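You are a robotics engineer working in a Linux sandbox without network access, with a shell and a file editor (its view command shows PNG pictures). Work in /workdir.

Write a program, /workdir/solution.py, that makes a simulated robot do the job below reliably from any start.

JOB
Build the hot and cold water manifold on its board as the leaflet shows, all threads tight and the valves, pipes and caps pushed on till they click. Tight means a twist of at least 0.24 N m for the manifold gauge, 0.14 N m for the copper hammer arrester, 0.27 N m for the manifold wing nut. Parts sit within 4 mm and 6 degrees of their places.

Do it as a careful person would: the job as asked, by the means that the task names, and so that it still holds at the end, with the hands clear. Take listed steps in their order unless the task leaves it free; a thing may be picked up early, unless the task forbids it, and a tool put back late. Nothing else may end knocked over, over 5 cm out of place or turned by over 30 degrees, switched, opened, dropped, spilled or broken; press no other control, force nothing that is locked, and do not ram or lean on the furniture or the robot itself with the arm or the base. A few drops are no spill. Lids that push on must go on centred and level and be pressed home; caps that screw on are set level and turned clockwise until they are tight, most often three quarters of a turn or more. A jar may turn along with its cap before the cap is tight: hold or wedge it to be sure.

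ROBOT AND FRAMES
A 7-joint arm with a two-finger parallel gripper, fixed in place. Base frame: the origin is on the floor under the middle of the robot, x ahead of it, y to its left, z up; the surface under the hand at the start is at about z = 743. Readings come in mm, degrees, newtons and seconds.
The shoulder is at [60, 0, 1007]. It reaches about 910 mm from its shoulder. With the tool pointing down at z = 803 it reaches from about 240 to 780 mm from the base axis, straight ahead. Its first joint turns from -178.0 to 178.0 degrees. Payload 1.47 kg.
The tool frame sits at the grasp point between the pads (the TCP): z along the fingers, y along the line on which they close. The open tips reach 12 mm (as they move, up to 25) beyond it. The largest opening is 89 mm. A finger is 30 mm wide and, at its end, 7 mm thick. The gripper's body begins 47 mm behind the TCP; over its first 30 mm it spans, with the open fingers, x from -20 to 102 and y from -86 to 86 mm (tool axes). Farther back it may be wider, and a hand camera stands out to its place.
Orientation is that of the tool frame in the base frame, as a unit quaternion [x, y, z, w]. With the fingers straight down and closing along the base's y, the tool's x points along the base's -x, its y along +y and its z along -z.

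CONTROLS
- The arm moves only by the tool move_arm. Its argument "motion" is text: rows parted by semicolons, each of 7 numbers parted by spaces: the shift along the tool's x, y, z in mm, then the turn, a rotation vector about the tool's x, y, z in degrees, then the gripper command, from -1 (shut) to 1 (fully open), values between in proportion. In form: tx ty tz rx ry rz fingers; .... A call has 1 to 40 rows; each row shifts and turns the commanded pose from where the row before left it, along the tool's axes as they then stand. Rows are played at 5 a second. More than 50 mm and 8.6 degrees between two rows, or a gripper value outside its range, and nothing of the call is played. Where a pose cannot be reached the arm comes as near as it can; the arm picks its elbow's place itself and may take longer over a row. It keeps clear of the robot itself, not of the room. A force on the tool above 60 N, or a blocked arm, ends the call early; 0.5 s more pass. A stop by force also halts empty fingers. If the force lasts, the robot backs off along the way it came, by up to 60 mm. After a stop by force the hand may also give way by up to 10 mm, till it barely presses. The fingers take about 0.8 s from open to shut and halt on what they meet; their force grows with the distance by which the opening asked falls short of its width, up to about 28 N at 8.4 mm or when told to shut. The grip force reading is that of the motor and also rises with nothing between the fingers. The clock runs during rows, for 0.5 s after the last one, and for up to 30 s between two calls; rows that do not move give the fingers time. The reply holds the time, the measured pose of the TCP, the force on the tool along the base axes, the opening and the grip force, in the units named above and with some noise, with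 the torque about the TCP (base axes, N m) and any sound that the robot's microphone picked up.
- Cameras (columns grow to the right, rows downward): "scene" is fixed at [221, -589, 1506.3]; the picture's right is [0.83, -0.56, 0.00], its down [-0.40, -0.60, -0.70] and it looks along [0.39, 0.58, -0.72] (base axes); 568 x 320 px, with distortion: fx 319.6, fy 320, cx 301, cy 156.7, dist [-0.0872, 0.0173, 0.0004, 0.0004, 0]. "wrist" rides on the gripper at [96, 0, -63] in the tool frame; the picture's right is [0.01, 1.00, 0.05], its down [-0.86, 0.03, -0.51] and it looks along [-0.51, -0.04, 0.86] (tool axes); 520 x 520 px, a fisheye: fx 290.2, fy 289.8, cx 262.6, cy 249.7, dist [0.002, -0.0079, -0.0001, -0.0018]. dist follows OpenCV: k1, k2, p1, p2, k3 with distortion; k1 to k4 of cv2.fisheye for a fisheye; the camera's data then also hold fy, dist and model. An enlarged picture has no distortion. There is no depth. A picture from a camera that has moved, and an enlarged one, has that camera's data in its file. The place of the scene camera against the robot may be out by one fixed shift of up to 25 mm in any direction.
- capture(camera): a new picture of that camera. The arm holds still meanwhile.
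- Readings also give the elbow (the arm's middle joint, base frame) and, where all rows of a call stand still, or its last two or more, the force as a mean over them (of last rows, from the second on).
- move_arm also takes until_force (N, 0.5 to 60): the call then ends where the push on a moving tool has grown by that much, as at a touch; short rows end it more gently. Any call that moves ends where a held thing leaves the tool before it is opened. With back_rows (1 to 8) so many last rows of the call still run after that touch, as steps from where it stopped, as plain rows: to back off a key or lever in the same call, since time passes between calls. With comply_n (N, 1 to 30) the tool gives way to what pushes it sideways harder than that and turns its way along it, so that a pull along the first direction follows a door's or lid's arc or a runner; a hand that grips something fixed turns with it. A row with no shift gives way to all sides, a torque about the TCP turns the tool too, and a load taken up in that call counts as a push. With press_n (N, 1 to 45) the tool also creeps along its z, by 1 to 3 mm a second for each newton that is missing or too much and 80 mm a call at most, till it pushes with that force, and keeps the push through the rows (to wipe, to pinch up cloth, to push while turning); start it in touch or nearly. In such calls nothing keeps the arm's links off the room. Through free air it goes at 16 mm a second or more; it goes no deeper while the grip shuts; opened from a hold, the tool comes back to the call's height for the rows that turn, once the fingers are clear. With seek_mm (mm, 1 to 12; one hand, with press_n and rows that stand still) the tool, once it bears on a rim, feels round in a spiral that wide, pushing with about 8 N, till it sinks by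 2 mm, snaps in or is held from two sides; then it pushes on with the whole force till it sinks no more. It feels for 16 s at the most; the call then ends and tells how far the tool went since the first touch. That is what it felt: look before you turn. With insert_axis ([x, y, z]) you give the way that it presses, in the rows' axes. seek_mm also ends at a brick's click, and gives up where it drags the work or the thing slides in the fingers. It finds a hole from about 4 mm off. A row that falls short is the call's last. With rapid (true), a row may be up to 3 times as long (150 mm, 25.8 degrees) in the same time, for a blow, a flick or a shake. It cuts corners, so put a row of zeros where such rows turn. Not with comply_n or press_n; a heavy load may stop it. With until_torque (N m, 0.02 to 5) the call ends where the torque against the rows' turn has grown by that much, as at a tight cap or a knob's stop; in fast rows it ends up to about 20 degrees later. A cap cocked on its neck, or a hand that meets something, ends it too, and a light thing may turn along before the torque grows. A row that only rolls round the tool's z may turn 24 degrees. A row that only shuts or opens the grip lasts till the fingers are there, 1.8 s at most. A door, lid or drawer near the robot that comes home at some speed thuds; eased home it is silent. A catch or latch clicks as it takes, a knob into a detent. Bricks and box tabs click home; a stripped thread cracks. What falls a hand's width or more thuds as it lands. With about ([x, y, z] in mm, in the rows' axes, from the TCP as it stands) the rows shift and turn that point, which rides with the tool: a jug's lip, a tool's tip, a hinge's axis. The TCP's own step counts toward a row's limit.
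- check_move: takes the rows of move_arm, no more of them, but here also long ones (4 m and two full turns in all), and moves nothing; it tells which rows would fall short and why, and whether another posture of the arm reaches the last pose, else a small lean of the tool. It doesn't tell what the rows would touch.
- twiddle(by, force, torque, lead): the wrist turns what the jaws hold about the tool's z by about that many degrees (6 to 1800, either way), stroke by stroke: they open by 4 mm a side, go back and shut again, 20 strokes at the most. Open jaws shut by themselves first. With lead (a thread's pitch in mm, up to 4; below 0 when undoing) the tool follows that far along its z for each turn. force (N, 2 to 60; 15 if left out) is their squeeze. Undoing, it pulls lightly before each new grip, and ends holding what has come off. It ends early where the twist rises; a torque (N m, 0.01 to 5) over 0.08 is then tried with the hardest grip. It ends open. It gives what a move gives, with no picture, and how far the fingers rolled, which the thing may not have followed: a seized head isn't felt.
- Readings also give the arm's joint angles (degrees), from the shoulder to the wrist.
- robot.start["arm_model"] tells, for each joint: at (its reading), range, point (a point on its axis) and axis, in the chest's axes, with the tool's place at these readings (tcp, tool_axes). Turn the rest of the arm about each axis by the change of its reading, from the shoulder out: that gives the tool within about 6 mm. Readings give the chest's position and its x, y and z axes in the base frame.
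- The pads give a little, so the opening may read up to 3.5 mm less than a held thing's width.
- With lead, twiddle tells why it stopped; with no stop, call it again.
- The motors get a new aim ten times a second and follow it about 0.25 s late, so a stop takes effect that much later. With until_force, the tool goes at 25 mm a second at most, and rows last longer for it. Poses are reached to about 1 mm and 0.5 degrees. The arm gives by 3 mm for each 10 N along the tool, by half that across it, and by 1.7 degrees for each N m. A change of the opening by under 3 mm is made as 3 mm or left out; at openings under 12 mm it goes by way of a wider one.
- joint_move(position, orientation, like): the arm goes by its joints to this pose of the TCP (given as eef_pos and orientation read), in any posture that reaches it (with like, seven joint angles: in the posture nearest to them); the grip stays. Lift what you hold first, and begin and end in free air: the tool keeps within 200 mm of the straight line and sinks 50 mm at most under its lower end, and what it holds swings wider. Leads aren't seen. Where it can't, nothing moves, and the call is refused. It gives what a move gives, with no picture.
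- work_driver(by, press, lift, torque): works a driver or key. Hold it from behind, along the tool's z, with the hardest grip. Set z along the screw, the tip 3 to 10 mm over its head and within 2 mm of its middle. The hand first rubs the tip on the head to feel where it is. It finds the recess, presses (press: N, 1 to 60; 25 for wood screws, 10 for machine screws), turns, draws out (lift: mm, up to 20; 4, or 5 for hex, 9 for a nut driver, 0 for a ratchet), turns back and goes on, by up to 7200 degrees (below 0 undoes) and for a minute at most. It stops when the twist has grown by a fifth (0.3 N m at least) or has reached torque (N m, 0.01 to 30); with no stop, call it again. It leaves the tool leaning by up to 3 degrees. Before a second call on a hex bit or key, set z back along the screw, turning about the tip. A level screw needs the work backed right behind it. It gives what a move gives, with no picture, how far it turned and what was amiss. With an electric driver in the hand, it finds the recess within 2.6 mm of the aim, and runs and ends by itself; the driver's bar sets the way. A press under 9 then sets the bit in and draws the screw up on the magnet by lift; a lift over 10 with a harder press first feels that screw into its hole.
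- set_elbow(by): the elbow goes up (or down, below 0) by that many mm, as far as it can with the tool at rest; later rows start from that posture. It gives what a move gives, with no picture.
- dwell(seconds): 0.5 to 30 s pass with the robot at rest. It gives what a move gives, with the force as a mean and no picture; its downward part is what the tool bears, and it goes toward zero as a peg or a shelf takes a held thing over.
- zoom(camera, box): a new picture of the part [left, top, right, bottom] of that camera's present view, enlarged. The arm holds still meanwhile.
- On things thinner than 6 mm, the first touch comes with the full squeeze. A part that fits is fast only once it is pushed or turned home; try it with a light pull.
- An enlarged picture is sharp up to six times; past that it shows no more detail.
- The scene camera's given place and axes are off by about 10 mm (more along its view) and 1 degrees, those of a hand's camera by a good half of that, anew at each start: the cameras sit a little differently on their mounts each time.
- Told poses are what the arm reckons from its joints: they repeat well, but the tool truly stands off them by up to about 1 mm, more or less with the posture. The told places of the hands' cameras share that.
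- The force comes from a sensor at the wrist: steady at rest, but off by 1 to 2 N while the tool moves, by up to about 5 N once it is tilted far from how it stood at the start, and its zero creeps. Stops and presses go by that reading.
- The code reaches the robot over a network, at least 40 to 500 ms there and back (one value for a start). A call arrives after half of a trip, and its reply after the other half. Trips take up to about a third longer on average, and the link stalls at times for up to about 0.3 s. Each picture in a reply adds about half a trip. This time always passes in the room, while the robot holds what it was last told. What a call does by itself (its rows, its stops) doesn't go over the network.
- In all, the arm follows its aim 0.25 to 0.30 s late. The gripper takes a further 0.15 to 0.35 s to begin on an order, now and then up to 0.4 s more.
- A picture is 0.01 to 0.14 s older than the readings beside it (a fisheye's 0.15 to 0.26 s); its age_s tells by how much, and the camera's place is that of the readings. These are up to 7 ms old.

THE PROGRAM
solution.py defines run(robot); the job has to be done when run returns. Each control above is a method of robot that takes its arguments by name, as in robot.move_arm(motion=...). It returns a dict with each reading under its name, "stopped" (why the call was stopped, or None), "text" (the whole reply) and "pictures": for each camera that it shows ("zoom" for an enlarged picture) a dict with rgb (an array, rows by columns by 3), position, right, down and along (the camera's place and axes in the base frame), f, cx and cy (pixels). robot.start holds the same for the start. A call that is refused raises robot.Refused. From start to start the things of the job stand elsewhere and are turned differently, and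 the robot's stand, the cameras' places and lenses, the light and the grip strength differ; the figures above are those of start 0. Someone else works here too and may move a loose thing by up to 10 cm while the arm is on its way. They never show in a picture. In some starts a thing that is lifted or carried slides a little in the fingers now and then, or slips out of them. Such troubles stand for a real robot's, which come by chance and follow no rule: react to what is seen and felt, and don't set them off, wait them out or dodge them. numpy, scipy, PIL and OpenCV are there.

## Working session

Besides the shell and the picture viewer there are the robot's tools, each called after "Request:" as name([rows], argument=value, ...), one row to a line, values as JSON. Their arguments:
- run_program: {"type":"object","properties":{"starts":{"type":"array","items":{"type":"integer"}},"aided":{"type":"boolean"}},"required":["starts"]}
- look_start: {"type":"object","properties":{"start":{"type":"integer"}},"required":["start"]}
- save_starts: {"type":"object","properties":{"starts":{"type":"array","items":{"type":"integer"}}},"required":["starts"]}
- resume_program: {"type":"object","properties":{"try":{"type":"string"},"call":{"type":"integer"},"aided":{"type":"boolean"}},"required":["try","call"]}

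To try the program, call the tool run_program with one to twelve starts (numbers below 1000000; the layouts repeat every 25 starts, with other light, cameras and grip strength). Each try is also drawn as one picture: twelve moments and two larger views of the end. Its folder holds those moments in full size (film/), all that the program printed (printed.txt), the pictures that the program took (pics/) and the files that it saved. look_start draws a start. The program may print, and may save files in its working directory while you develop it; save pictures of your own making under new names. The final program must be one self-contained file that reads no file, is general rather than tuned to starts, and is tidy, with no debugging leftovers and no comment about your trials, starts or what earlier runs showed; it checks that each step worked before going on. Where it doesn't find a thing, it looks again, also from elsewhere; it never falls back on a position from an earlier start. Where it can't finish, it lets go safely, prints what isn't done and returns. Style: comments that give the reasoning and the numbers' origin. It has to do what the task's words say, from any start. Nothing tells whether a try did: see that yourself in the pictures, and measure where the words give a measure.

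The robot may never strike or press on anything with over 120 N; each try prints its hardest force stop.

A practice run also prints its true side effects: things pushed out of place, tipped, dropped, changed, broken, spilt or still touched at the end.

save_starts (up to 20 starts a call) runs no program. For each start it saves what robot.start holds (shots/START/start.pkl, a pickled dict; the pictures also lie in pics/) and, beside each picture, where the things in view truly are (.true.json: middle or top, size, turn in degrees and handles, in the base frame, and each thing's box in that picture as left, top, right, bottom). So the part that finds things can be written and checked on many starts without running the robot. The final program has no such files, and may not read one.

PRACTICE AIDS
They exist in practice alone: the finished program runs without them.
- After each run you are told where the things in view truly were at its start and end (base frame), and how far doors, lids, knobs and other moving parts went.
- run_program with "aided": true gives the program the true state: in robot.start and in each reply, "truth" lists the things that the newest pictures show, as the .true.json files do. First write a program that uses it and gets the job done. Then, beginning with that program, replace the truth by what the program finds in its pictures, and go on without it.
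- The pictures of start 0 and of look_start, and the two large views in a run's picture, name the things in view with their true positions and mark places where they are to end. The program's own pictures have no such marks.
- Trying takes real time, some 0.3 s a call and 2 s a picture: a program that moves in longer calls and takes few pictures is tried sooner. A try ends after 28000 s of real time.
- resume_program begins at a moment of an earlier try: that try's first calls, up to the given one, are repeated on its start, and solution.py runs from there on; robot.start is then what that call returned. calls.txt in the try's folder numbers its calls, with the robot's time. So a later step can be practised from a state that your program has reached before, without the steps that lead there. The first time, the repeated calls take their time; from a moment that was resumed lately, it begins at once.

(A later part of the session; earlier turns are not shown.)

```bash
cd /workdir && cat src/a_head.py src/b_kit.py
```

```text
"""Builds the hot and cold water manifold on its board, in the leaflet's order.

Every part is a small solid model whose outlines are fitted to the wrist camera's pictures.
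The board serves first as a target on which that camera is calibrated, and it gives the
height of the bench and the size of the kit. Each part is then looked at again just before it
is gripped, measured in the hand, and fitted by touch; depth, clicks, torque and a last look
tell whether it is home. Units are mm, degrees, N and N m, in the base frame unless noted.
"""
import copy
from collections import namedtuple
from contextlib import suppress
from functools import cached_property
from itertools import product

import cv2
import numpy as np
from scipy.optimize import least_squares
from scipy.spatial import ConvexHull
from scipy.spatial.transform import Rotation

UP = np.array([0.0, 0.0, 1.0])
ANY, RED, BLUE, BRASS, COPPER, STEEL, WHITE, DARK, HOLE = range(9)


class Mishap(Exception):
    """A step went wrong in such a way that it can be tried anew."""


# ------------------------------------------------------------------------------- geometry

def turn(x=0.0, y=0.0, z=0.0):
    """The matrix of a rotation vector."""
    return Rotation.from_rotvec([x, y, z], degrees=True).as_matrix()


def turn_vector(matrix):
    return Rotation.from_matrix(matrix).as_rotvec(degrees=True)


def swing(a, b):
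    """The rotation vector of the least turn that takes unit vector a to b."""
    axis = np.cross(a, b)
    return unit(axis) * np.degrees(np.arctan2(np.linalg.norm(axis), np.dot(a, b)))


def unit(v):
    return v / np.maximum(np.linalg.norm(v, axis=-1, keepdims=True), 1e-9)


def bearing(v):
    return np.degrees(np.arctan2(v[1], v[0]))


def wrap(angle, period=360.0):
    return (angle + period / 2) % period - period / 2


class Frame:
    """A place p and axes R. Calling it takes points out of it; @ chains two frames."""

    def __init__(self, p=(0, 0, 0), R=None):
        self.p = np.array(p, float)
        self.R = np.eye(3) if R is None else R

    def __call__(self, points):
        return np.asarray(points, float) @ self.R.T + self.p

    def __matmul__(self, other):
        return Frame(self(other.p), self.R @ other.R)

    def inverse(self):
        back = np.linalg.inv(self.R)
        return Frame(-back @ self.p, back)

    def moved(self, shift, spin=(0, 0, 0)):
        """Shifted, and turned about its own origin, along the outer axes."""
        return Frame(self.p + shift, turn(*spin) @ self.R)

    @property
    def yaw(self):
        return bearing(self.R[:, 0])

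    @property
    def tilt(self):
        return np.linalg.norm(swing(UP, self.R[:, 2]))


def lathe(*rings, at=(0, 0), sides=24, start=0):
    """Corners of a turned solid, given as (radius, height) rings."""
    angles = np.radians(start + np.arange(sides) * 360 / sides)
    return np.array([[at[0] + r * np.cos(a), at[1] + r * np.sin(a), z]
                     for r, z in rings for a in angles])


def block(xs, ys, zs):
    return np.array([[x, y, z] for x in xs for y in ys for z in zs], float)


def span(half, middle=0.0):
    return middle - half, middle + half


def faces(corners):
    """The planes of a convex solid, as rows (outward normal, offset)."""
    return np.unique(ConvexHull(corners).equations.round(5), axis=0)


def hidden(points, eye, solids):
    """Which points are cut off from the eye by one of the convex solids."""
    result = np.zeros(len(points), bool)
    for planes in solids:
        height = points @ planes[:, :3].T + planes[:, 3]
        rate = (eye - points) @ planes[:, :3].T
        at = -height / np.where(abs(rate) < 1e-9, 1e-9, rate)
        result |= (np.where(rate < 0, at, 0).max(1, initial=0)
                   < np.where(rate >= 0, at, 1).min(1, initial=1))
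    return result


def outside(points, solids):
    """How far each point lies outside the convex solids at least; below 0 is inside."""
    return np.min([(points @ s[:, :3].T + s[:, 3]).max(-1) for s in solids], 0)


class Shape:
    """Coloured convex solids and flat, level marks, sampled along edges and over the skin."""

    handle = None  # Of a valve: its last solid, as a shape of its own.

    def __init__(self, solids, marks=(), step=1.5, scale=1.0):
        solids = [(colour, corners * scale) for colour, corners in solids]
        self.solids = [faces(corners) for _, corners in solids]
        self.corners = np.vstack([corners for _, corners in solids])
        low, high = self.corners.min(0), self.corners.max(0)
        marks = [(colour, corners * scale, UP if corners[0, 2] > low[2] else -UP)
                 for colour, corners in marks]
        self.middle, self.height = (low + high) / 2, high[2]
        self.radius = np.linalg.norm(self.corners - self.middle, axis=1).max()
        edges, skin, colours = [], [], []
        dice = np.random.default_rng(0)

        def add_edge(a, b, left, right):
            count = max(1, round(np.linalg.norm(b - a) / step))
            edges.extend((a + (b - a) * (k + 0.5) / count, unit(b - a), left, right)
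                         for k in range(count))

        for colour, corners in solids:
            hull = ConvexHull(corners)
            normals, triangles = hull.equations[:, :3], corners[hull.simplices]
            for f, others in enumerate(hull.neighbors):
                for k, g in enumerate(others):
                    if g > f and normals[f] @ normals[g] < 0.9999:
                        add_edge(*np.delete(triangles[f], k, 0), normals[f], normals[g])
            sides = triangles[:, 1:] - triangles[:, :1]
            area = np.linalg.norm(np.cross(sides[:, 0], sides[:, 1]), axis=1) / 2
            for f in dice.choice(len(area), int(area.sum() / (2 * step) ** 2), p=area / area.sum()):
                skin.append((dice.dirichlet([1, 1, 1]) @ triangles[f], normals[f]))
                colours.append(colour)
        for colour, corners, normal in marks:
            inner = (corners[::3] + 2 * corners.mean(0)) / 3
            skin += [(point, normal) for point in inner]
            colours += [colour] * len(inner)
        skin, colours = np.array(skin), np.array(colours)
        for colour, corners, normal in marks:
            for a, b in zip(corners, np.roll(corners, 1, 0)):
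                add_edge(a, b, normal, normal)
            over = faces(np.vstack([corners - UP, corners + UP]))
            colours[outside(skin[:, 0], [over]) < 0] = colour
        bare = outside(skin[:, 0] + 0.2 * skin[:, 1], self.solids) > 0
        self.skin, self.normals, self.colours = skin[bare, 0], skin[bare, 1], colours[bare]
        edges = np.array(edges)
        edges = edges[outside(edges[:, 0] + 0.1 * (edges[:, 2] + edges[:, 3]), self.solids) > 0]
        self.points, self.tangents, self.left, self.right = edges.transpose(1, 0, 2)
        bend = (self.left * self.right).sum(1)
        self.crease = (bend < 0.9) | (bend > 0.9999)  # Not the facets that stand for a curve.

    def outline(self, eye, most=2000):
        """Indices of the edge points that show from the eye, as silhouette or as crease."""
        sight = eye - self.points
        a, b = (sight * self.left).sum(1) > 0, (sight * self.right).sum(1) > 0
        index = np.flatnonzero((a ^ b) | (self.crease & a & b))
        index = index[::1 + len(index) // most]
        lifted = self.points[index] + 0.1 * (self.left[index] + self.right[index])
        return index[~hidden(lifted, eye, self.solids)]

    def front(self, eye, up, most=300):
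        """Indices of the skin points whose colour tells something from the eye.

        Steel mirrors the bench unless it faces up, and a hole is dark only if seen straight on.
        """
        facing = (unit(eye - self.skin) * self.normals).sum(1)
        telling = np.where(self.colours == STEEL, self.normals @ up > 0.5, self.colours != ANY)
        index = np.flatnonzero(telling & (facing > np.where(self.colours == HOLE, 0.85, 0.25)))
        index = index[::1 + len(index) // most]
        return index[~hidden(self.skin[index] + 0.2 * self.normals[index], eye, self.solids)]


# -------------------------------------------------------------------------------- the kit
# Sizes are measured from close pictures of the parts. A whole kit is larger or smaller by a
# few percent, which the board tells. Heights count from a part's foot.

BOARD_THICK, TRAY_THICK = 18.4, 8.0
LABELS = np.array([[15.9, 0, 0], [-76.8, 0, 0]])  # HOT and COLD; x runs from cold to hot.
TRUNK_X, SADDLE_Y, SADDLE_FLOOR, STUD_TOP = 44.72, 111.62, 5.0, 57.4
PORT_X, PORT_TOP, STUBS_X, STUB_TOP = -61.77, 47.2, (5.02, 61.5), 53.3  # Along a trunk.
VALVE_TOP, PIPE_TOP = 54.2, 70.0


def stud(y=0.0):
    return STEEL, lathe((4, 4), (4, STUD_TOP - 1), (3, STUD_TOP), at=(0, y), sides=16)


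def board_shape(scale=1.0):
    solids = [(ANY, block(span(89), span(164.1), (-BOARD_THICK, 0)))]
    marks = [(colour, block(span(7.8, at[0]), span(24.75), [0])[[0, 1, 3, 2]])
             for colour, at in zip((RED, BLUE), LABELS)]
    for end in (-1, 1):
        y = end * SADDLE_Y
        solids += [stud(y), (DARK, block(span(70.2), span(14.5, y), (0, 3.6)))]
        for x in span(TRUNK_X):
            solids.append((DARK, block(span(11.6, x), (end * 139.2, end * 144.6), (0, 21.7))))
            solids += [(DARK, block(span(3.15, wall), span(13.6, y), (0, 21.4)))
                       for wall in span(18.95, x)]
        marks += [(ANY, lathe((3.07, 1.5), at=(x, end * 152.3), sides=12)) for x in span(77.3)]
    return Shape(solids, marks, 2.5, scale)


def trunk_shape(colour, scale):
    solids = [(colour, block(span(133), span(14.5), (0, 29.3)))]
    for x, r, top, metal in [(PORT_X, 6.1, PORT_TOP, BRASS)] + [(x, 7.8, STUB_TOP, COPPER)
                                                                for x in STUBS_X]:
        solids += [(metal, lathe((r, 34.4), (r, top - 0.95), (r - 0.95, top), at=(x, 0))),
                   (BRASS, lathe((12.7, 29.3), (12.7, 33.4), (11.7, 34.4), at=(x, 0), sides=6,
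                                 start=30))]
    return Shape(solids, (), 3.0, scale)


def strap_shape(scale):
    solids = [(STEEL, block(span(11), span(67.4), (7.7, 15)))]
    solids += [(STEEL, block(span(11), span(2.9, y), (0, 8))) for y in span(64.5)]
    return Shape(solids, [(HOLE, lathe((4.24, 15), sides=36))], 2.5, scale)


def nut_shape(scale):
    solids = [(STEEL, lathe((8.9, 0), (8.9, 12.4)))]
    solids += [(STEEL, block(span(5.85, x), span(2.4), (5.4, 21.4))) for x in span(14.35)]
    return Shape(solids, [(HOLE, lathe((4.23, z))) for z in (0, 12.4)], 1.2, scale)


def gauge_shape(scale):
    solids = [(DARK, lathe((24.82, 23.3), (24.82, 43.35), (23.82, 44.35), sides=48)),
              (BRASS, lathe((11.5, 0), (11.5, 23.3)))]
    return Shape(solids, [(WHITE, lathe((22.53, 44.35), sides=48)), (ANY, lathe((6.5, 0)))],
                 1.8, scale)


def arrester_shape(scale):
    return Shape([(COPPER, lathe((11.3, 25.4), (14.32, 28.4), (14.32, 82), (10, 88.9))),
                  (BRASS, lathe((12.5, 0), (12.5, 18.5)))], [(ANY, lathe((6.5, 0)))], 1.8, scale)


def valve_shape(colour, scale):
    solids = [(DARK, lathe((13.7, 1.2), (13.7, 5.4))), (colour, lathe((13.7, 37.3), (13.7, 53.4))),
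              (BRASS, lathe((12.4, 0), (13.4, 1.2), (13.4, 20))),
              (BRASS, lathe((13.4, 20), (13.4, 36), sides=6, start=30)),
              (BRASS, lathe((13.4, 36), (13.4, 53.5), (12.9, VALVE_TOP))),
              (colour, block(span(5.2), (-22.3, -18.2), (12.6, 43.3)))]
    shape = Shape(solids, [(ANY, lathe((9.2, z))) for z in (0, VALVE_TOP)], 1.5, scale)
    shape.handle = Shape(solids[-1:], (), 0.8, scale)
    return shape


def pipe_shape(colour, scale):
    solids = [(colour, lathe((6.9, 0), (7.84, 1), (7.84, PIPE_TOP - 0.8), (7.04, PIPE_TOP))),
              (STEEL, lathe((10.5, 16), (10.5, 20)))]
    return Shape(solids, [(HOLE, lathe((5.64, z))) for z in (0, PIPE_TOP)], 1.3, scale)


def cap_shape(scale):
    solids = [(BRASS, lathe((11.3, 0), (12.47, 1.2), (12.47, 21.3), (9, 24.3))),
              (DARK, lathe((12.75, 1.2), (12.75, 5.4)))]
    return Shape(solids, [(HOLE, lathe((9.3, 0)))], 1.3, scale)


def rack_shape(scale):
    """The cups and pegs on the tray. They are looked for only so that the fingers avoid them."""
    ys = (np.arange(4) - 1.5) * 54.9
    solids = [(STEEL, lathe((13, 0), (13, 14.3), at=(0, y))) for y in ys]
    solids += [(ANY, lathe((5.9, 0), (5.9, 10), at=(-74.6, y), sides=16)) for y in ys]
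    return Shape(solids, [(ANY, lathe((8.5, 14.3), at=(0, y))) for y in ys], 1.8, scale)


# count: how many the kit has. period: the turn after which it looks the same; 0 if its turn is
# of no account. tips: how high on it the fingertips end, enough to clear what stands beside its
# seat. grips: the tool's yaws against the part's own. falls: the turns about its x and y that
# lay it on its other faces.
Kind = namedtuple("Kind", "name shape count period tips grips falls", defaults=[1, 0, 0, (), ()])


def kit(scale):
    anyhow, over = range(0, 360, 15), [(90, 0), (180, 0)]
    beside_handle = [side + off for side in (90, 270) for off in (-20, -10, 0, 10, 20)]
    kinds = [Kind("rack", rack_shape(scale)),
             Kind("strap", strap_shape(scale), 2, 180, 2.5, (90, 270), [(0, 90), (0, 180)]),
             Kind("wing nut", nut_shape(scale), 2, 180, 3.5, (0, 90, 180, 270), over + [(126, 0)]),
             Kind("gauge", gauge_shape(scale), 1, 0, 24.0, anyhow, over + [(60, 0)]),
             Kind("arrester", arrester_shape(scale), 1, 0, 52.0, anyhow, over),
             Kind("cap", cap_shape(scale), 4, 0, 2.5, anyhow, over)]
    for word, colour in (("red", RED), ("blue", BLUE)):
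        trunk, valve = trunk_shape(colour, scale), valve_shape(colour, scale)
        kinds += [Kind(f"{word} trunk", trunk, 1, 360, 6.0, (0, 180), [(90, 0), (-90, 0)]),
                  Kind(f"{word} valve", valve, 2, 360, 32.0, beside_handle, [(0, 90), (0, 180)]),
                  Kind(f"{word} pipe", pipe_shape(colour, scale), 2, 0, 36.0, anyhow, over)]
    return {kind.name: kind._replace(tips=kind.tips * scale) for kind in kinds}


# base: the step whose part carries this one. seat, yaw: where on that its foot belongs.
# travel: how far above the seat it first meets the base. slack: how far above the seat it may
# come to rest once it has entered. joint: how it is made fast. torque: the twist asked for.
Step = namedtuple("Step", "name kind base seat yaw travel slack joint torque", defaults=[0])


def leaflet():
    """The leaflet's steps. Red goes by the HOT label, the threaded ports point to the left,
    and the valves' handles to the front. The low gauge precedes the tall arrester, which the
    leaflet shows in the same panel, so that the hand has room to turn it."""
    lines = (("hot", "red", TRUNK_X), ("cold", "blue", -TRUNK_X))
    ends = (("left", SADDLE_Y), ("right", -SADDLE_Y))
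    outlets = [(line, colour, number, x) for line, colour, _ in lines
               for number, x in enumerate(STUBS_X, 1)]
    steps = [Step(f"{line} trunk", f"{colour} trunk", "board", (x, 0, SADDLE_FLOOR), -90,
                  16.7, 2.5, "lay") for line, colour, x in lines]
    steps += [Step(f"{end} strap", "strap", "board", (0, y, 28.3), 90, 21.4, 2.5, "lay")
              for end, y in ends]
    steps += [Step(f"{end} wing nut", "wing nut", "board", (0, y, 42.8), 0, 14.6, 11, "screw", 0.27)
              for end, y in ends]
    steps += [Step(name, name, base, (PORT_X, 0, PORT_TOP - 12), 0, 12, 8.5, "screw", torque)
              for name, base, torque in (("gauge", "cold trunk", 0.24),
                                         ("arrester", "hot trunk", 0.14))]
    steps += [Step(f"{line} valve {n}", f"{colour} valve", f"{line} trunk",
                   (x, 0, STUB_TOP - 18), 0, 18, 14, "push") for line, colour, n, x in outlets]
    steps += [Step(f"{line} pipe {n}", f"{colour} pipe", f"{line} valve {n}",
                   (0, 0, VALVE_TOP - 18), 0, 18, 14, "push") for line, colour, n, _ in outlets]
    steps += [Step(f"{line} cap {n}", "cap", f"{line} pipe {n}",
                   (0, 0, PIPE_TOP - 16.7), 0, 16.7, 13, "push") for line, _, n, _ in outlets]
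    return steps


def hand_solids(opening):
    """Body, camera, wrist and fingers of the hand, in the tool frame."""
    across = span(max(60, opening / 2 + 42))
    return [block((-24, 45), across, (-77, -47)), block(span(45), across, (-160, -77)),
            block((45, 118), span(22), (-120, -45)), lathe((62, -300), (62, -160), sides=12),
            *finger_solids(opening)]


def finger_solids(opening):
    gap, tip, solids = opening / 2, fingertip(opening), []
    for side in ([1, 1, 1], [1, -1, 1]):
        knuckle = np.vstack([block(span(19), (gap + 2, gap + 21), [tip - 38]),
                             block(span(21), (gap + 2, gap + 43), [-47])])
        solids += [side * block(span(15), (gap, gap + 7.5), (tip - 17, tip)),
                   side * block(span(15), (gap, gap + 12.5), (tip - 43, tip - 16)), side * knuckle]
    return solids


def fingertip(opening):
    """How far the fingertips stand beyond the TCP. They swing on links of 55 mm."""
    return np.sqrt(55.0 ** 2 - (opening / 2 - 8.94) ** 2) - 30.0
```

```bash
cd /workdir && cat src/c_vision.py
```

```text
# --------------------------------------------------------------------------------- seeing

COARSE, FINE = (2.0, 1.5, 1.2, 1.0), (0.7, 0.5, 0.4, 0.3)  # Reaches of a fit's rounds.
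# The least agreement of a model with wide and with close views. True parts were measured to
# reach 0.25 to 0.65 in the one and 0.31 to 0.75 in the other; chance edges mostly stay lower.
RECOGNISED, CONFIRMED = 0.17, 0.23


def ramp(value, zero, one):
    return np.clip((value - zero) / (one - zero), 0, 1)


def sample(image, pixels):
    pixels = pixels.astype(np.float32)
    return cv2.remap(image, pixels[..., 0], pixels[..., 1], cv2.INTER_LINEAR,
                     borderMode=cv2.BORDER_REPLICATE)


def colour_votes(rgb):
    """How well each pixel fits each of the colours ANY to HOLE, from 0 to 1.

    The limits are wide, for the colour cast changes and metal mirrors both lamps and shade.
    """
    r, g, b = np.moveaxis(rgb.astype(np.float32) + 8, -1, 0)
    most, least = np.maximum(np.maximum(r, g), b), np.minimum(np.minimum(r, g), b)
    strength, hue = 1 - least / most, (g - b) / np.maximum(r - b, 1)  # Hue 0 is red, 1 yellow.
    glint = ramp(np.minimum(r, g) + 70 * ramp(1 - b / r, 0.42, 0.55), 235, 255)
    warm = ramp(1 - b / r, 0.5, 0.68)
    grey, dark = ramp(strength, 0.36, 0.2), ramp(most, 95, 55)
    return np.array([np.ones_like(r), ramp(1 - g / r, 0.35, 0.55) * ramp(hue, 0.38, 0.23),
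                     ramp(b / r, 0.95, 1.35), np.maximum(warm * ramp(hue, 0.2, 0.35), glint),
                     np.maximum(warm * ramp(hue, 0.08, 0.18) * ramp(hue, 0.75, 0.55), glint),
                     grey * ramp(most, 35, 65), grey * ramp(most, 110, 170), dark, dark])


def colour_score(votes, colours):
    """Joins the votes of skin points. Each colour counts alike, however small its patch."""
    groups = [colours == colour for colour in set(colours)]
    if not groups:
        return 0.0
    logs = [np.log(0.05 + 0.95 * votes[..., group].mean(-1)) for group in groups]
    return np.exp(np.average(logs, 0, [min(group.sum(), 10) for group in groups]))


class View:
    """One picture of the wrist camera, with the pose and the opening of the hand that took it."""

    BINS, REACH = 8, 320  # Edge directions, and half the side of the plan made for searching.

    def __init__(self, picture, mount, opening, correction):
        self.rgb, self.opening = picture["rgb"], opening
        self.told = camera_frame(picture)
        self.tool = self.told @ mount.inverse()
        self.fingers = [faces(self.tool(s)) for s in finger_solids(opening)]
        self.focal = np.array([picture["f"], picture.get("fy", picture["f"])])
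        self.bend = np.r_[picture["dist"][::-1], 1] if picture.get("model") == "fisheye" else None
        # Pixel middles are whole numbers here. The fisheye's picture lies a further quarter
        # of a pixel off, as measured against enlarged pictures of the same things.
        self.centre = np.r_[picture["cx"], picture["cy"]] - (0.5 if self.bend is None else 0.75)
        self.correct(correction)
        self.plans, self.in_colour = {}, True

    def correct(self, correction):
        self.camera = self.told @ Frame(correction[:3], turn(*correction[3:6]))

    def from_hand(self):
        """The same picture in the tool frame, for a held part. That is known for what it is,
        and mirrors the fingers, so its colours are not asked."""
        view = copy.copy(self)
        view.camera, view.in_colour = self.tool.inverse() @ self.camera, False
        view.fingers = [faces(solid) for solid in finger_solids(self.opening)]
        return view

    def project(self, points):
        local = (np.asarray(points, float) - self.camera.p) @ self.camera.R
        off = np.maximum(np.hypot(local[..., :1], local[..., 1:2]), 1e-9)
        angle = np.minimum(np.arctan2(off, local[..., 2:]), 1.3)
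        out = np.tan(angle) if self.bend is None else angle * np.polyval(self.bend, angle ** 2)
        return self.centre + self.focal * local[..., :2] * out / off

    def level(self, height):
        """The pixels of a level grid of 1 mm under the camera."""
        cells = np.arange(-self.REACH, self.REACH)
        x, y = np.meshgrid(self.camera.p[0] + cells, self.camera.p[1] + cells, indexing="ij")
        return self.project(np.stack([x, y, np.full_like(x, height)], -1))

    def framed(self, pixels):
        """Whether pixels lie well inside the picture, and inside a fisheye's round image."""
        inside = ((pixels > 6) & (pixels < np.array(self.rgb.shape[1::-1]) - 7)).all(-1)
        off = np.linalg.norm((pixels - self.centre) / self.focal, axis=-1)
        return inside & ((np.arctan(off) if self.bend is None else off) < 1.0)

    def shows(self, points, blockers=()):
        points = np.atleast_2d(points)
        return (self.framed(self.project(points))
                & ~hidden(points, self.camera.p, [*self.fingers, *blockers]))

    def pixels_per_mm(self, point):
        return self.focal[0] / np.linalg.norm(point - self.camera.p)

    @cached_property
    def tone(self):
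        """Log brightness, in which an edge is as strong in the shade as in the light."""
        return cv2.GaussianBlur(np.log(self.rgb.astype(np.float32) + 20), (0, 0),
                                1.0 if self.bend is None else 0.6)

    def edges(self, shape, frame, reach, blockers=()):
        """Looks across the model's outline for the nearest clear edge, within about reach mm.

        Gives the model's points, the pixels found, the outline's normals, and weights 0 to 1.
        """
        index = shape.outline(frame.inverse()(self.camera.p))
        index = index[self.shows(frame(shape.points[index]), blockers)]
        points = shape.points[index]
        pixels = self.project(frame(points))
        if not len(index):
            return points, pixels, pixels, np.zeros(0)
        along = unit(self.project(frame(points + 0.01 * shape.tangents[index])) - pixels)
        across = along[:, ::-1] * [1, -1]
        width = max(reach * self.pixels_per_mm(frame(points.mean(0))), 1.0)
        steps = np.arange(-int(2 * width) - 2, int(2 * width) + 3)
        line = pixels[:, None] + steps[:, None] * across[:, None]
        before, here, after = (sample(self.tone, line + k * along[:, None]) for k in (-1.5, 0, 1.5))
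        profile = (before + here + after) / 3
        slope = np.linalg.norm(profile[:, 2:] - profile[:, :-2], axis=2) / 2
        left, peak, right = slope[:, :-2], slope[:, 1:-1], slope[:, 2:]
        offset = steps[2:-2] + np.clip(
            (left - right) / np.minimum(2 * (left + right) - 4 * peak, -1e-9), -0.5, 0.5)
        # An edge that runs another way than the outline changes along it too, and is discounted.
        clear = np.maximum(peak - np.linalg.norm(after - before, axis=2)[:, 2:-2] / 2.5 - 0.01, 0)
        merit = ((peak > left) & (peak >= right)) * clear / (clear + 0.05)
        merit = merit * np.exp(-0.5 * (offset / width) ** 2)
        best = np.arange(len(index)), merit.argmax(1)
        return points, pixels + offset[best][:, None] * across, across, merit[best]

    def plan(self, height):
        """The picture laid on a level plane at 1 mm a cell, as layers of edges and colours."""
        if height not in self.plans:
            pixels = self.level(height)
            tone = sample(self.tone, pixels)
            dx, dy = np.gradient(tone, axis=(0, 1))
            slopes = np.array([np.linalg.norm(dy * float(np.cos(a)) - dx * float(np.sin(a)), axis=2)
                               for a in np.arange(self.BINS) * np.pi / self.BINS])
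            clear = np.maximum(slopes - 1.5 * np.roll(slopes, self.BINS // 2, 0) - 0.015, 0)
            layers = [cv2.dilate(layer, np.ones((3, 3))) for layer in clear / (clear + 0.05)]
            layers = np.concatenate([layers, colour_votes(sample(self.rgb, pixels))])
            self.plans[height] = (255 * layers * self.framed(pixels)).astype(np.uint8)
        return self.plans[height]

    def rough_scores(self, shape, R, places, height):
        """A quick score of the model at many places that lie near each other."""
        eye = self.camera.p
        local_eye = (eye - places.mean(0)) @ R
        rim, skin = shape.outline(local_eye, 100), shape.front(local_eye, R[2], 35)
        points = np.vstack([shape.points[rim], shape.skin[skin]]) @ R.T - eye
        sight, along = points[:len(rim)] + places.mean(0), shape.tangents[rim] @ R.T
        along = along - sight * along[:, 2:] / sight[:, 2:]
        layer = np.r_[np.round(bearing(along.T) * self.BINS / 180).astype(int) % self.BINS,
                      self.BINS + shape.colours[skin]]
        stretch = (height - eye[2]) / (points[:, 2] + places[:, 2:])
        x, y = (np.clip((points[:, k] + places[:, k:k + 1]) * stretch + self.REACH + 0.5,
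                        0, 2 * self.REACH - 1).astype(int) for k in (0, 1))
        votes = self.plan(height)[layer, x, y] / 255
        return votes[:, :len(rim)].mean(1) * colour_score(votes[:, len(rim):], shape.colours[skin])


def camera_frame(picture):
    axes = np.array([picture["right"], picture["down"], picture["along"]]).T
    return Frame(picture["position"], Rotation.from_matrix(axes).as_matrix())


def adjust(shape, views, frame_in, spread, reaches, blockers=()):
    """Fits parameters x so that the model, put at frame_in(x, view), lies on the views' edges.

    They are expected within spread of 0. Each reach is one Gauss-Newton round, coarse to fine.
    """
    spread = np.maximum(np.array(spread, float), 1e-3)
    x = np.zeros(len(spread))
    for reach in reaches:
        normal, pull = np.diag(spread ** -2.0), x / spread ** 2
        for view in views:
            frame = frame_in(x, view)
            points, found, across, weight = view.edges(shape, frame, reach, blockers)
            if weight.sum() < 3:
                continue
            misses = np.array([((view.project(frame_in(trial, view)(points)) - found)
                                * across).sum(1) for trial in [*(x + 1e-3 * np.eye(len(x))), x]])
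            rates = (misses[:-1] - misses[-1]) / 1e-3
            # Neighbouring points err alike, so a view counts as 30 points, each good to
            # 0.15 mm of the model, half a pixel, and a share of the reach.
            error = 0.5 + view.pixels_per_mm(frame(points.mean(0))) * max(0.15, reach / 3)
            weight = weight * 30 / len(weight) / error ** 2
            normal += (rates * weight) @ rates.T
            pull += (rates * weight) @ misses[-1]
        x = x - np.linalg.solve(normal, pull)
    return x


def fit(shape, frame, views, spread, reaches, blockers=()):
    """The frame of a part that stands still, refined on the views."""
    x = adjust(shape, views, lambda x, _: frame.moved(x[:3], x[3:]), spread, reaches, blockers)
    return frame.moved(x[:3], x[3:])


def likeness(shape, frame, view, blockers=(), reach=0.7):
    """How well outline and colours fit, from 0 to 1; None if the view shows too little."""
    skin = shape.front(frame.inverse()(view.camera.p), frame.R[2])
    shown = skin[view.shows(frame(shape.skin[skin]), blockers)]
    _, _, across, weight = view.edges(shape, frame, reach, blockers)
    if len(shown) < 0.2 * len(skin) or len(weight) < 15:
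        return None
    # The worst direction counts for half, or the sides of a long part would hide wrong ends.
    facing = (across @ lathe((1, 0), sides=12)[:6, :2].T) ** 4
    outline = (weight.mean() + (weight @ facing / (facing.sum(0) + 1e-6)).min()) / 2
    if not view.in_colour or not len(shown):
        return outline / 2 if view.in_colour else outline
    votes = colour_votes(sample(view.rgb, view.project(frame(shape.skin[shown]))[None])[0])
    colours = shape.colours[shown]
    return outline * colour_score(votes[colours, np.arange(len(shown))], colours)


def agreement(shape, frame, views, blockers=(), reach=0.7):
    """The mean likeness over the views that show the part, less if they are few."""
    scores = [likeness(shape, frame, view, blockers, reach) for view in views]
    scores = [score for score in scores if score is not None]
    return sum(scores) / (len(scores) + 0.15)


def best_fit(shape, guesses, views, spread, blockers=(), tries=3):
    """Fits from the likeliest few guesses; gives the best agreement and its frame."""
    if len(guesses) > tries:
        guesses = sorted(guesses, key=lambda g: -agreement(shape, g, views, blockers, 1.8))[:tries]
    frames = [fit(shape, guess, views, spread, COARSE + FINE, blockers) for guess in guesses]
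    return max(((agreement(shape, frame, views, blockers), frame) for frame in frames),
               key=lambda result: result[0])


def proposals(shape, turns, floors, views, area, count):
    """The likeliest frames of a model in the area (x0, x1, y0, y1), with one of the turns and
    on one of the floors. They are scored tile by tile, as its looks change little in a tile."""
    step, height, found = 1.5 if shape.radius < 50 else 2.0, floors[0] + 25, []
    for x, y in product(np.arange(*area[:2], 90), np.arange(*area[2:], 90)):
        tile = np.mgrid[:90:step, :90:step, :1].reshape(3, -1).T + (x, y, 0)
        near, middles = nearest_views(views, tile.mean(0) + UP * height, 2), {}
        for R in turns if near else ():
            rise = round(((shape.middle - shape.corners) @ R[2]).max())
            if rise not in middles:
                cells = np.vstack([tile + UP * (floor + rise) for floor in floors])
                middles[rise] = cells[tinted(shape, cells, near)] if len(turns) > 1 else cells
            places = middles[rise] - R @ shape.middle
            if len(places):
                scores = np.mean([view.rough_scores(shape, R, places, height) for view in near], 0)
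                found += [(scores[k], Frame(places[k], R)) for k in peaks(scores, places, 4, 10)]
    scores = np.array([score for score, _ in found])
    places = np.array([[*frame(shape.middle), *(15 * frame.R[:, 2])] for _, frame in found])
    return [found[k][1] for k in peaks(scores, places, count, 8)]


def tinted(shape, middles, views):
    """Where the views have some of the model's main colours; this spares scoring the rest."""
    main = [colour for colour in range(RED, HOLE) if (shape.colours == colour).mean() > 0.15]
    ring = lathe((np.clip(shape.radius / 8, 6, 17), 0), sides=3)
    votes = np.array([[colour_votes(sample(view.rgb, view.project(chunk + ring[:, None])))[main]
                       for chunk in np.split(middles, 45)] for view in views])
    return votes.max(2).mean((0, 2)).ravel() > 0.25


def peaks(scores, places, count, apart):
    """Indices of the best scores, down to 0.1, whose places lie that far apart."""
    scores, best = scores.copy(), []
    while len(best) < count and scores.max(initial=0) > 0.1:
        best.append(scores.argmax())
        scores[np.linalg.norm(places - places[best[-1]], axis=1) < apart] = 0
    return best


def nearest_views(views, point, count):
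    """The nearest few of the views that show the point and its surroundings."""
    around = point + lathe((30, 0), sides=4)
    return sorted((view for view in views if view.shows(around).all()
                   and abs(point - view.camera.p)[:2].max() < view.REACH - 90),
                  key=lambda view: np.linalg.norm(view.camera.p - point))[:count]


def find_labels(view, height):
    """The middles of the HOT and COLD labels if the board is at that height, or None.

    The board is where a redder and a bluer patch than their surroundings lie between two dark
    bars, the saddles. Contrast is used since a lamp can bleach the labels themselves.
    """
    r, g, b = np.moveaxis(sample(view.tone, view.level(height)), -1, 0)
    red, blue = (cv2.blur(a, (5, 5)) - cv2.blur(a, (75, 45)) for a in (r - g, b - r))
    dark = cv2.blur(g, (75, 101)) - cv2.blur(g, (25, 101))
    slack = np.ones((15, 15))
    cues = [(cv2.dilate(cv2.blur(patch, (41, 13)), slack), at)
            for patch, at in zip((red, blue), LABELS)]
    cues += [(cv2.dilate(dark, slack, iterations=2) / 3, (0, y, 0)) for y in span(SADDLE_Y)]
    yaws = np.arange(-30, 31, 5)
    scores = np.array([np.min([np.roll(cue, -(turn(z=yaw) @ at)[:2].astype(int), (0, 1))
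                               for cue, at in cues], 0) for yaw in yaws])
    k, *middle = np.unravel_index(scores.argmax(), scores.shape)
    if scores.max() < 0.1:
        return None
    cells, labels = np.moveaxis(np.indices(red.shape), 0, -1), []
    for patch, at in zip((red, blue), LABELS):
        at = middle + (turn(z=yaws[k]) @ at)[:2]
        for _ in range(3):
            near = (abs(cells - at) < (17, 36)).all(-1)
            at = cells[near & (patch > 0.35 * patch[near].max())].mean(0)
        labels.append([*(view.camera.p[:2] + at - view.REACH), height])
    return np.array(labels)


def calibrate(wide, close, height):
    """The camera's correction, the board's frame and the kit's scale, from views of the board.

    The labels in the wide views give a start; the edges in the close ones make it exact.
    """
    seen = [(view, find_labels(view, height)) for view in wide]
    seen = [(view, labels) for view, labels in seen if labels is not None]
    if len(seen) < 4:
        raise Mishap("the board's labels are not to be seen")
    hot, cold = np.median([labels for _, labels in seen], 0)
    seen = [(view, view.project(labels)) for view, labels in seen
            if abs(labels - (hot, cold)).max() < 35]
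    guess = Frame(hot, turn(z=bearing(hot - cold))) @ Frame(-LABELS[0])
    # The camera's shift and turn, the board's shift and turn, and its size in percent.
    spread = np.array([6, 6, 6, 1, 1, 1, 20, 20, 20, 5, 5])

    def board_in(x, view):
        view.correct(x)
        return Frame(guess.p + x[6:9], turn(z=x[9]) @ guess.R * (1 + x[10] / 100))

    def misses(x):
        return np.concatenate([(view.project(board_in(x, view)(LABELS)) - pixels).ravel() / 0.5
                               for view, pixels in seen] + [x / spread])

    x, shape = least_squares(misses, np.zeros(11), loss="soft_l1").x, board_shape()
    for views, reaches in ((wide, (3, 3, 2, 2, 1.5, 1.5, 1, 1)), (close, (1, 0.8, 0.6) + (0.5,) * 5)):
        x = x + adjust(shape, views, lambda dx, view: board_in(x + dx, view), spread, reaches)
    support = np.mean([view.edges(shape, board_in(x, view), 0.7)[3].mean() for view in close])
    if support < 0.3:
        raise Mishap("the board does not fit its pictures")
    return x[:6], guess.moved(x[6:9], UP * x[9]), 1 + x[10] / 100
```

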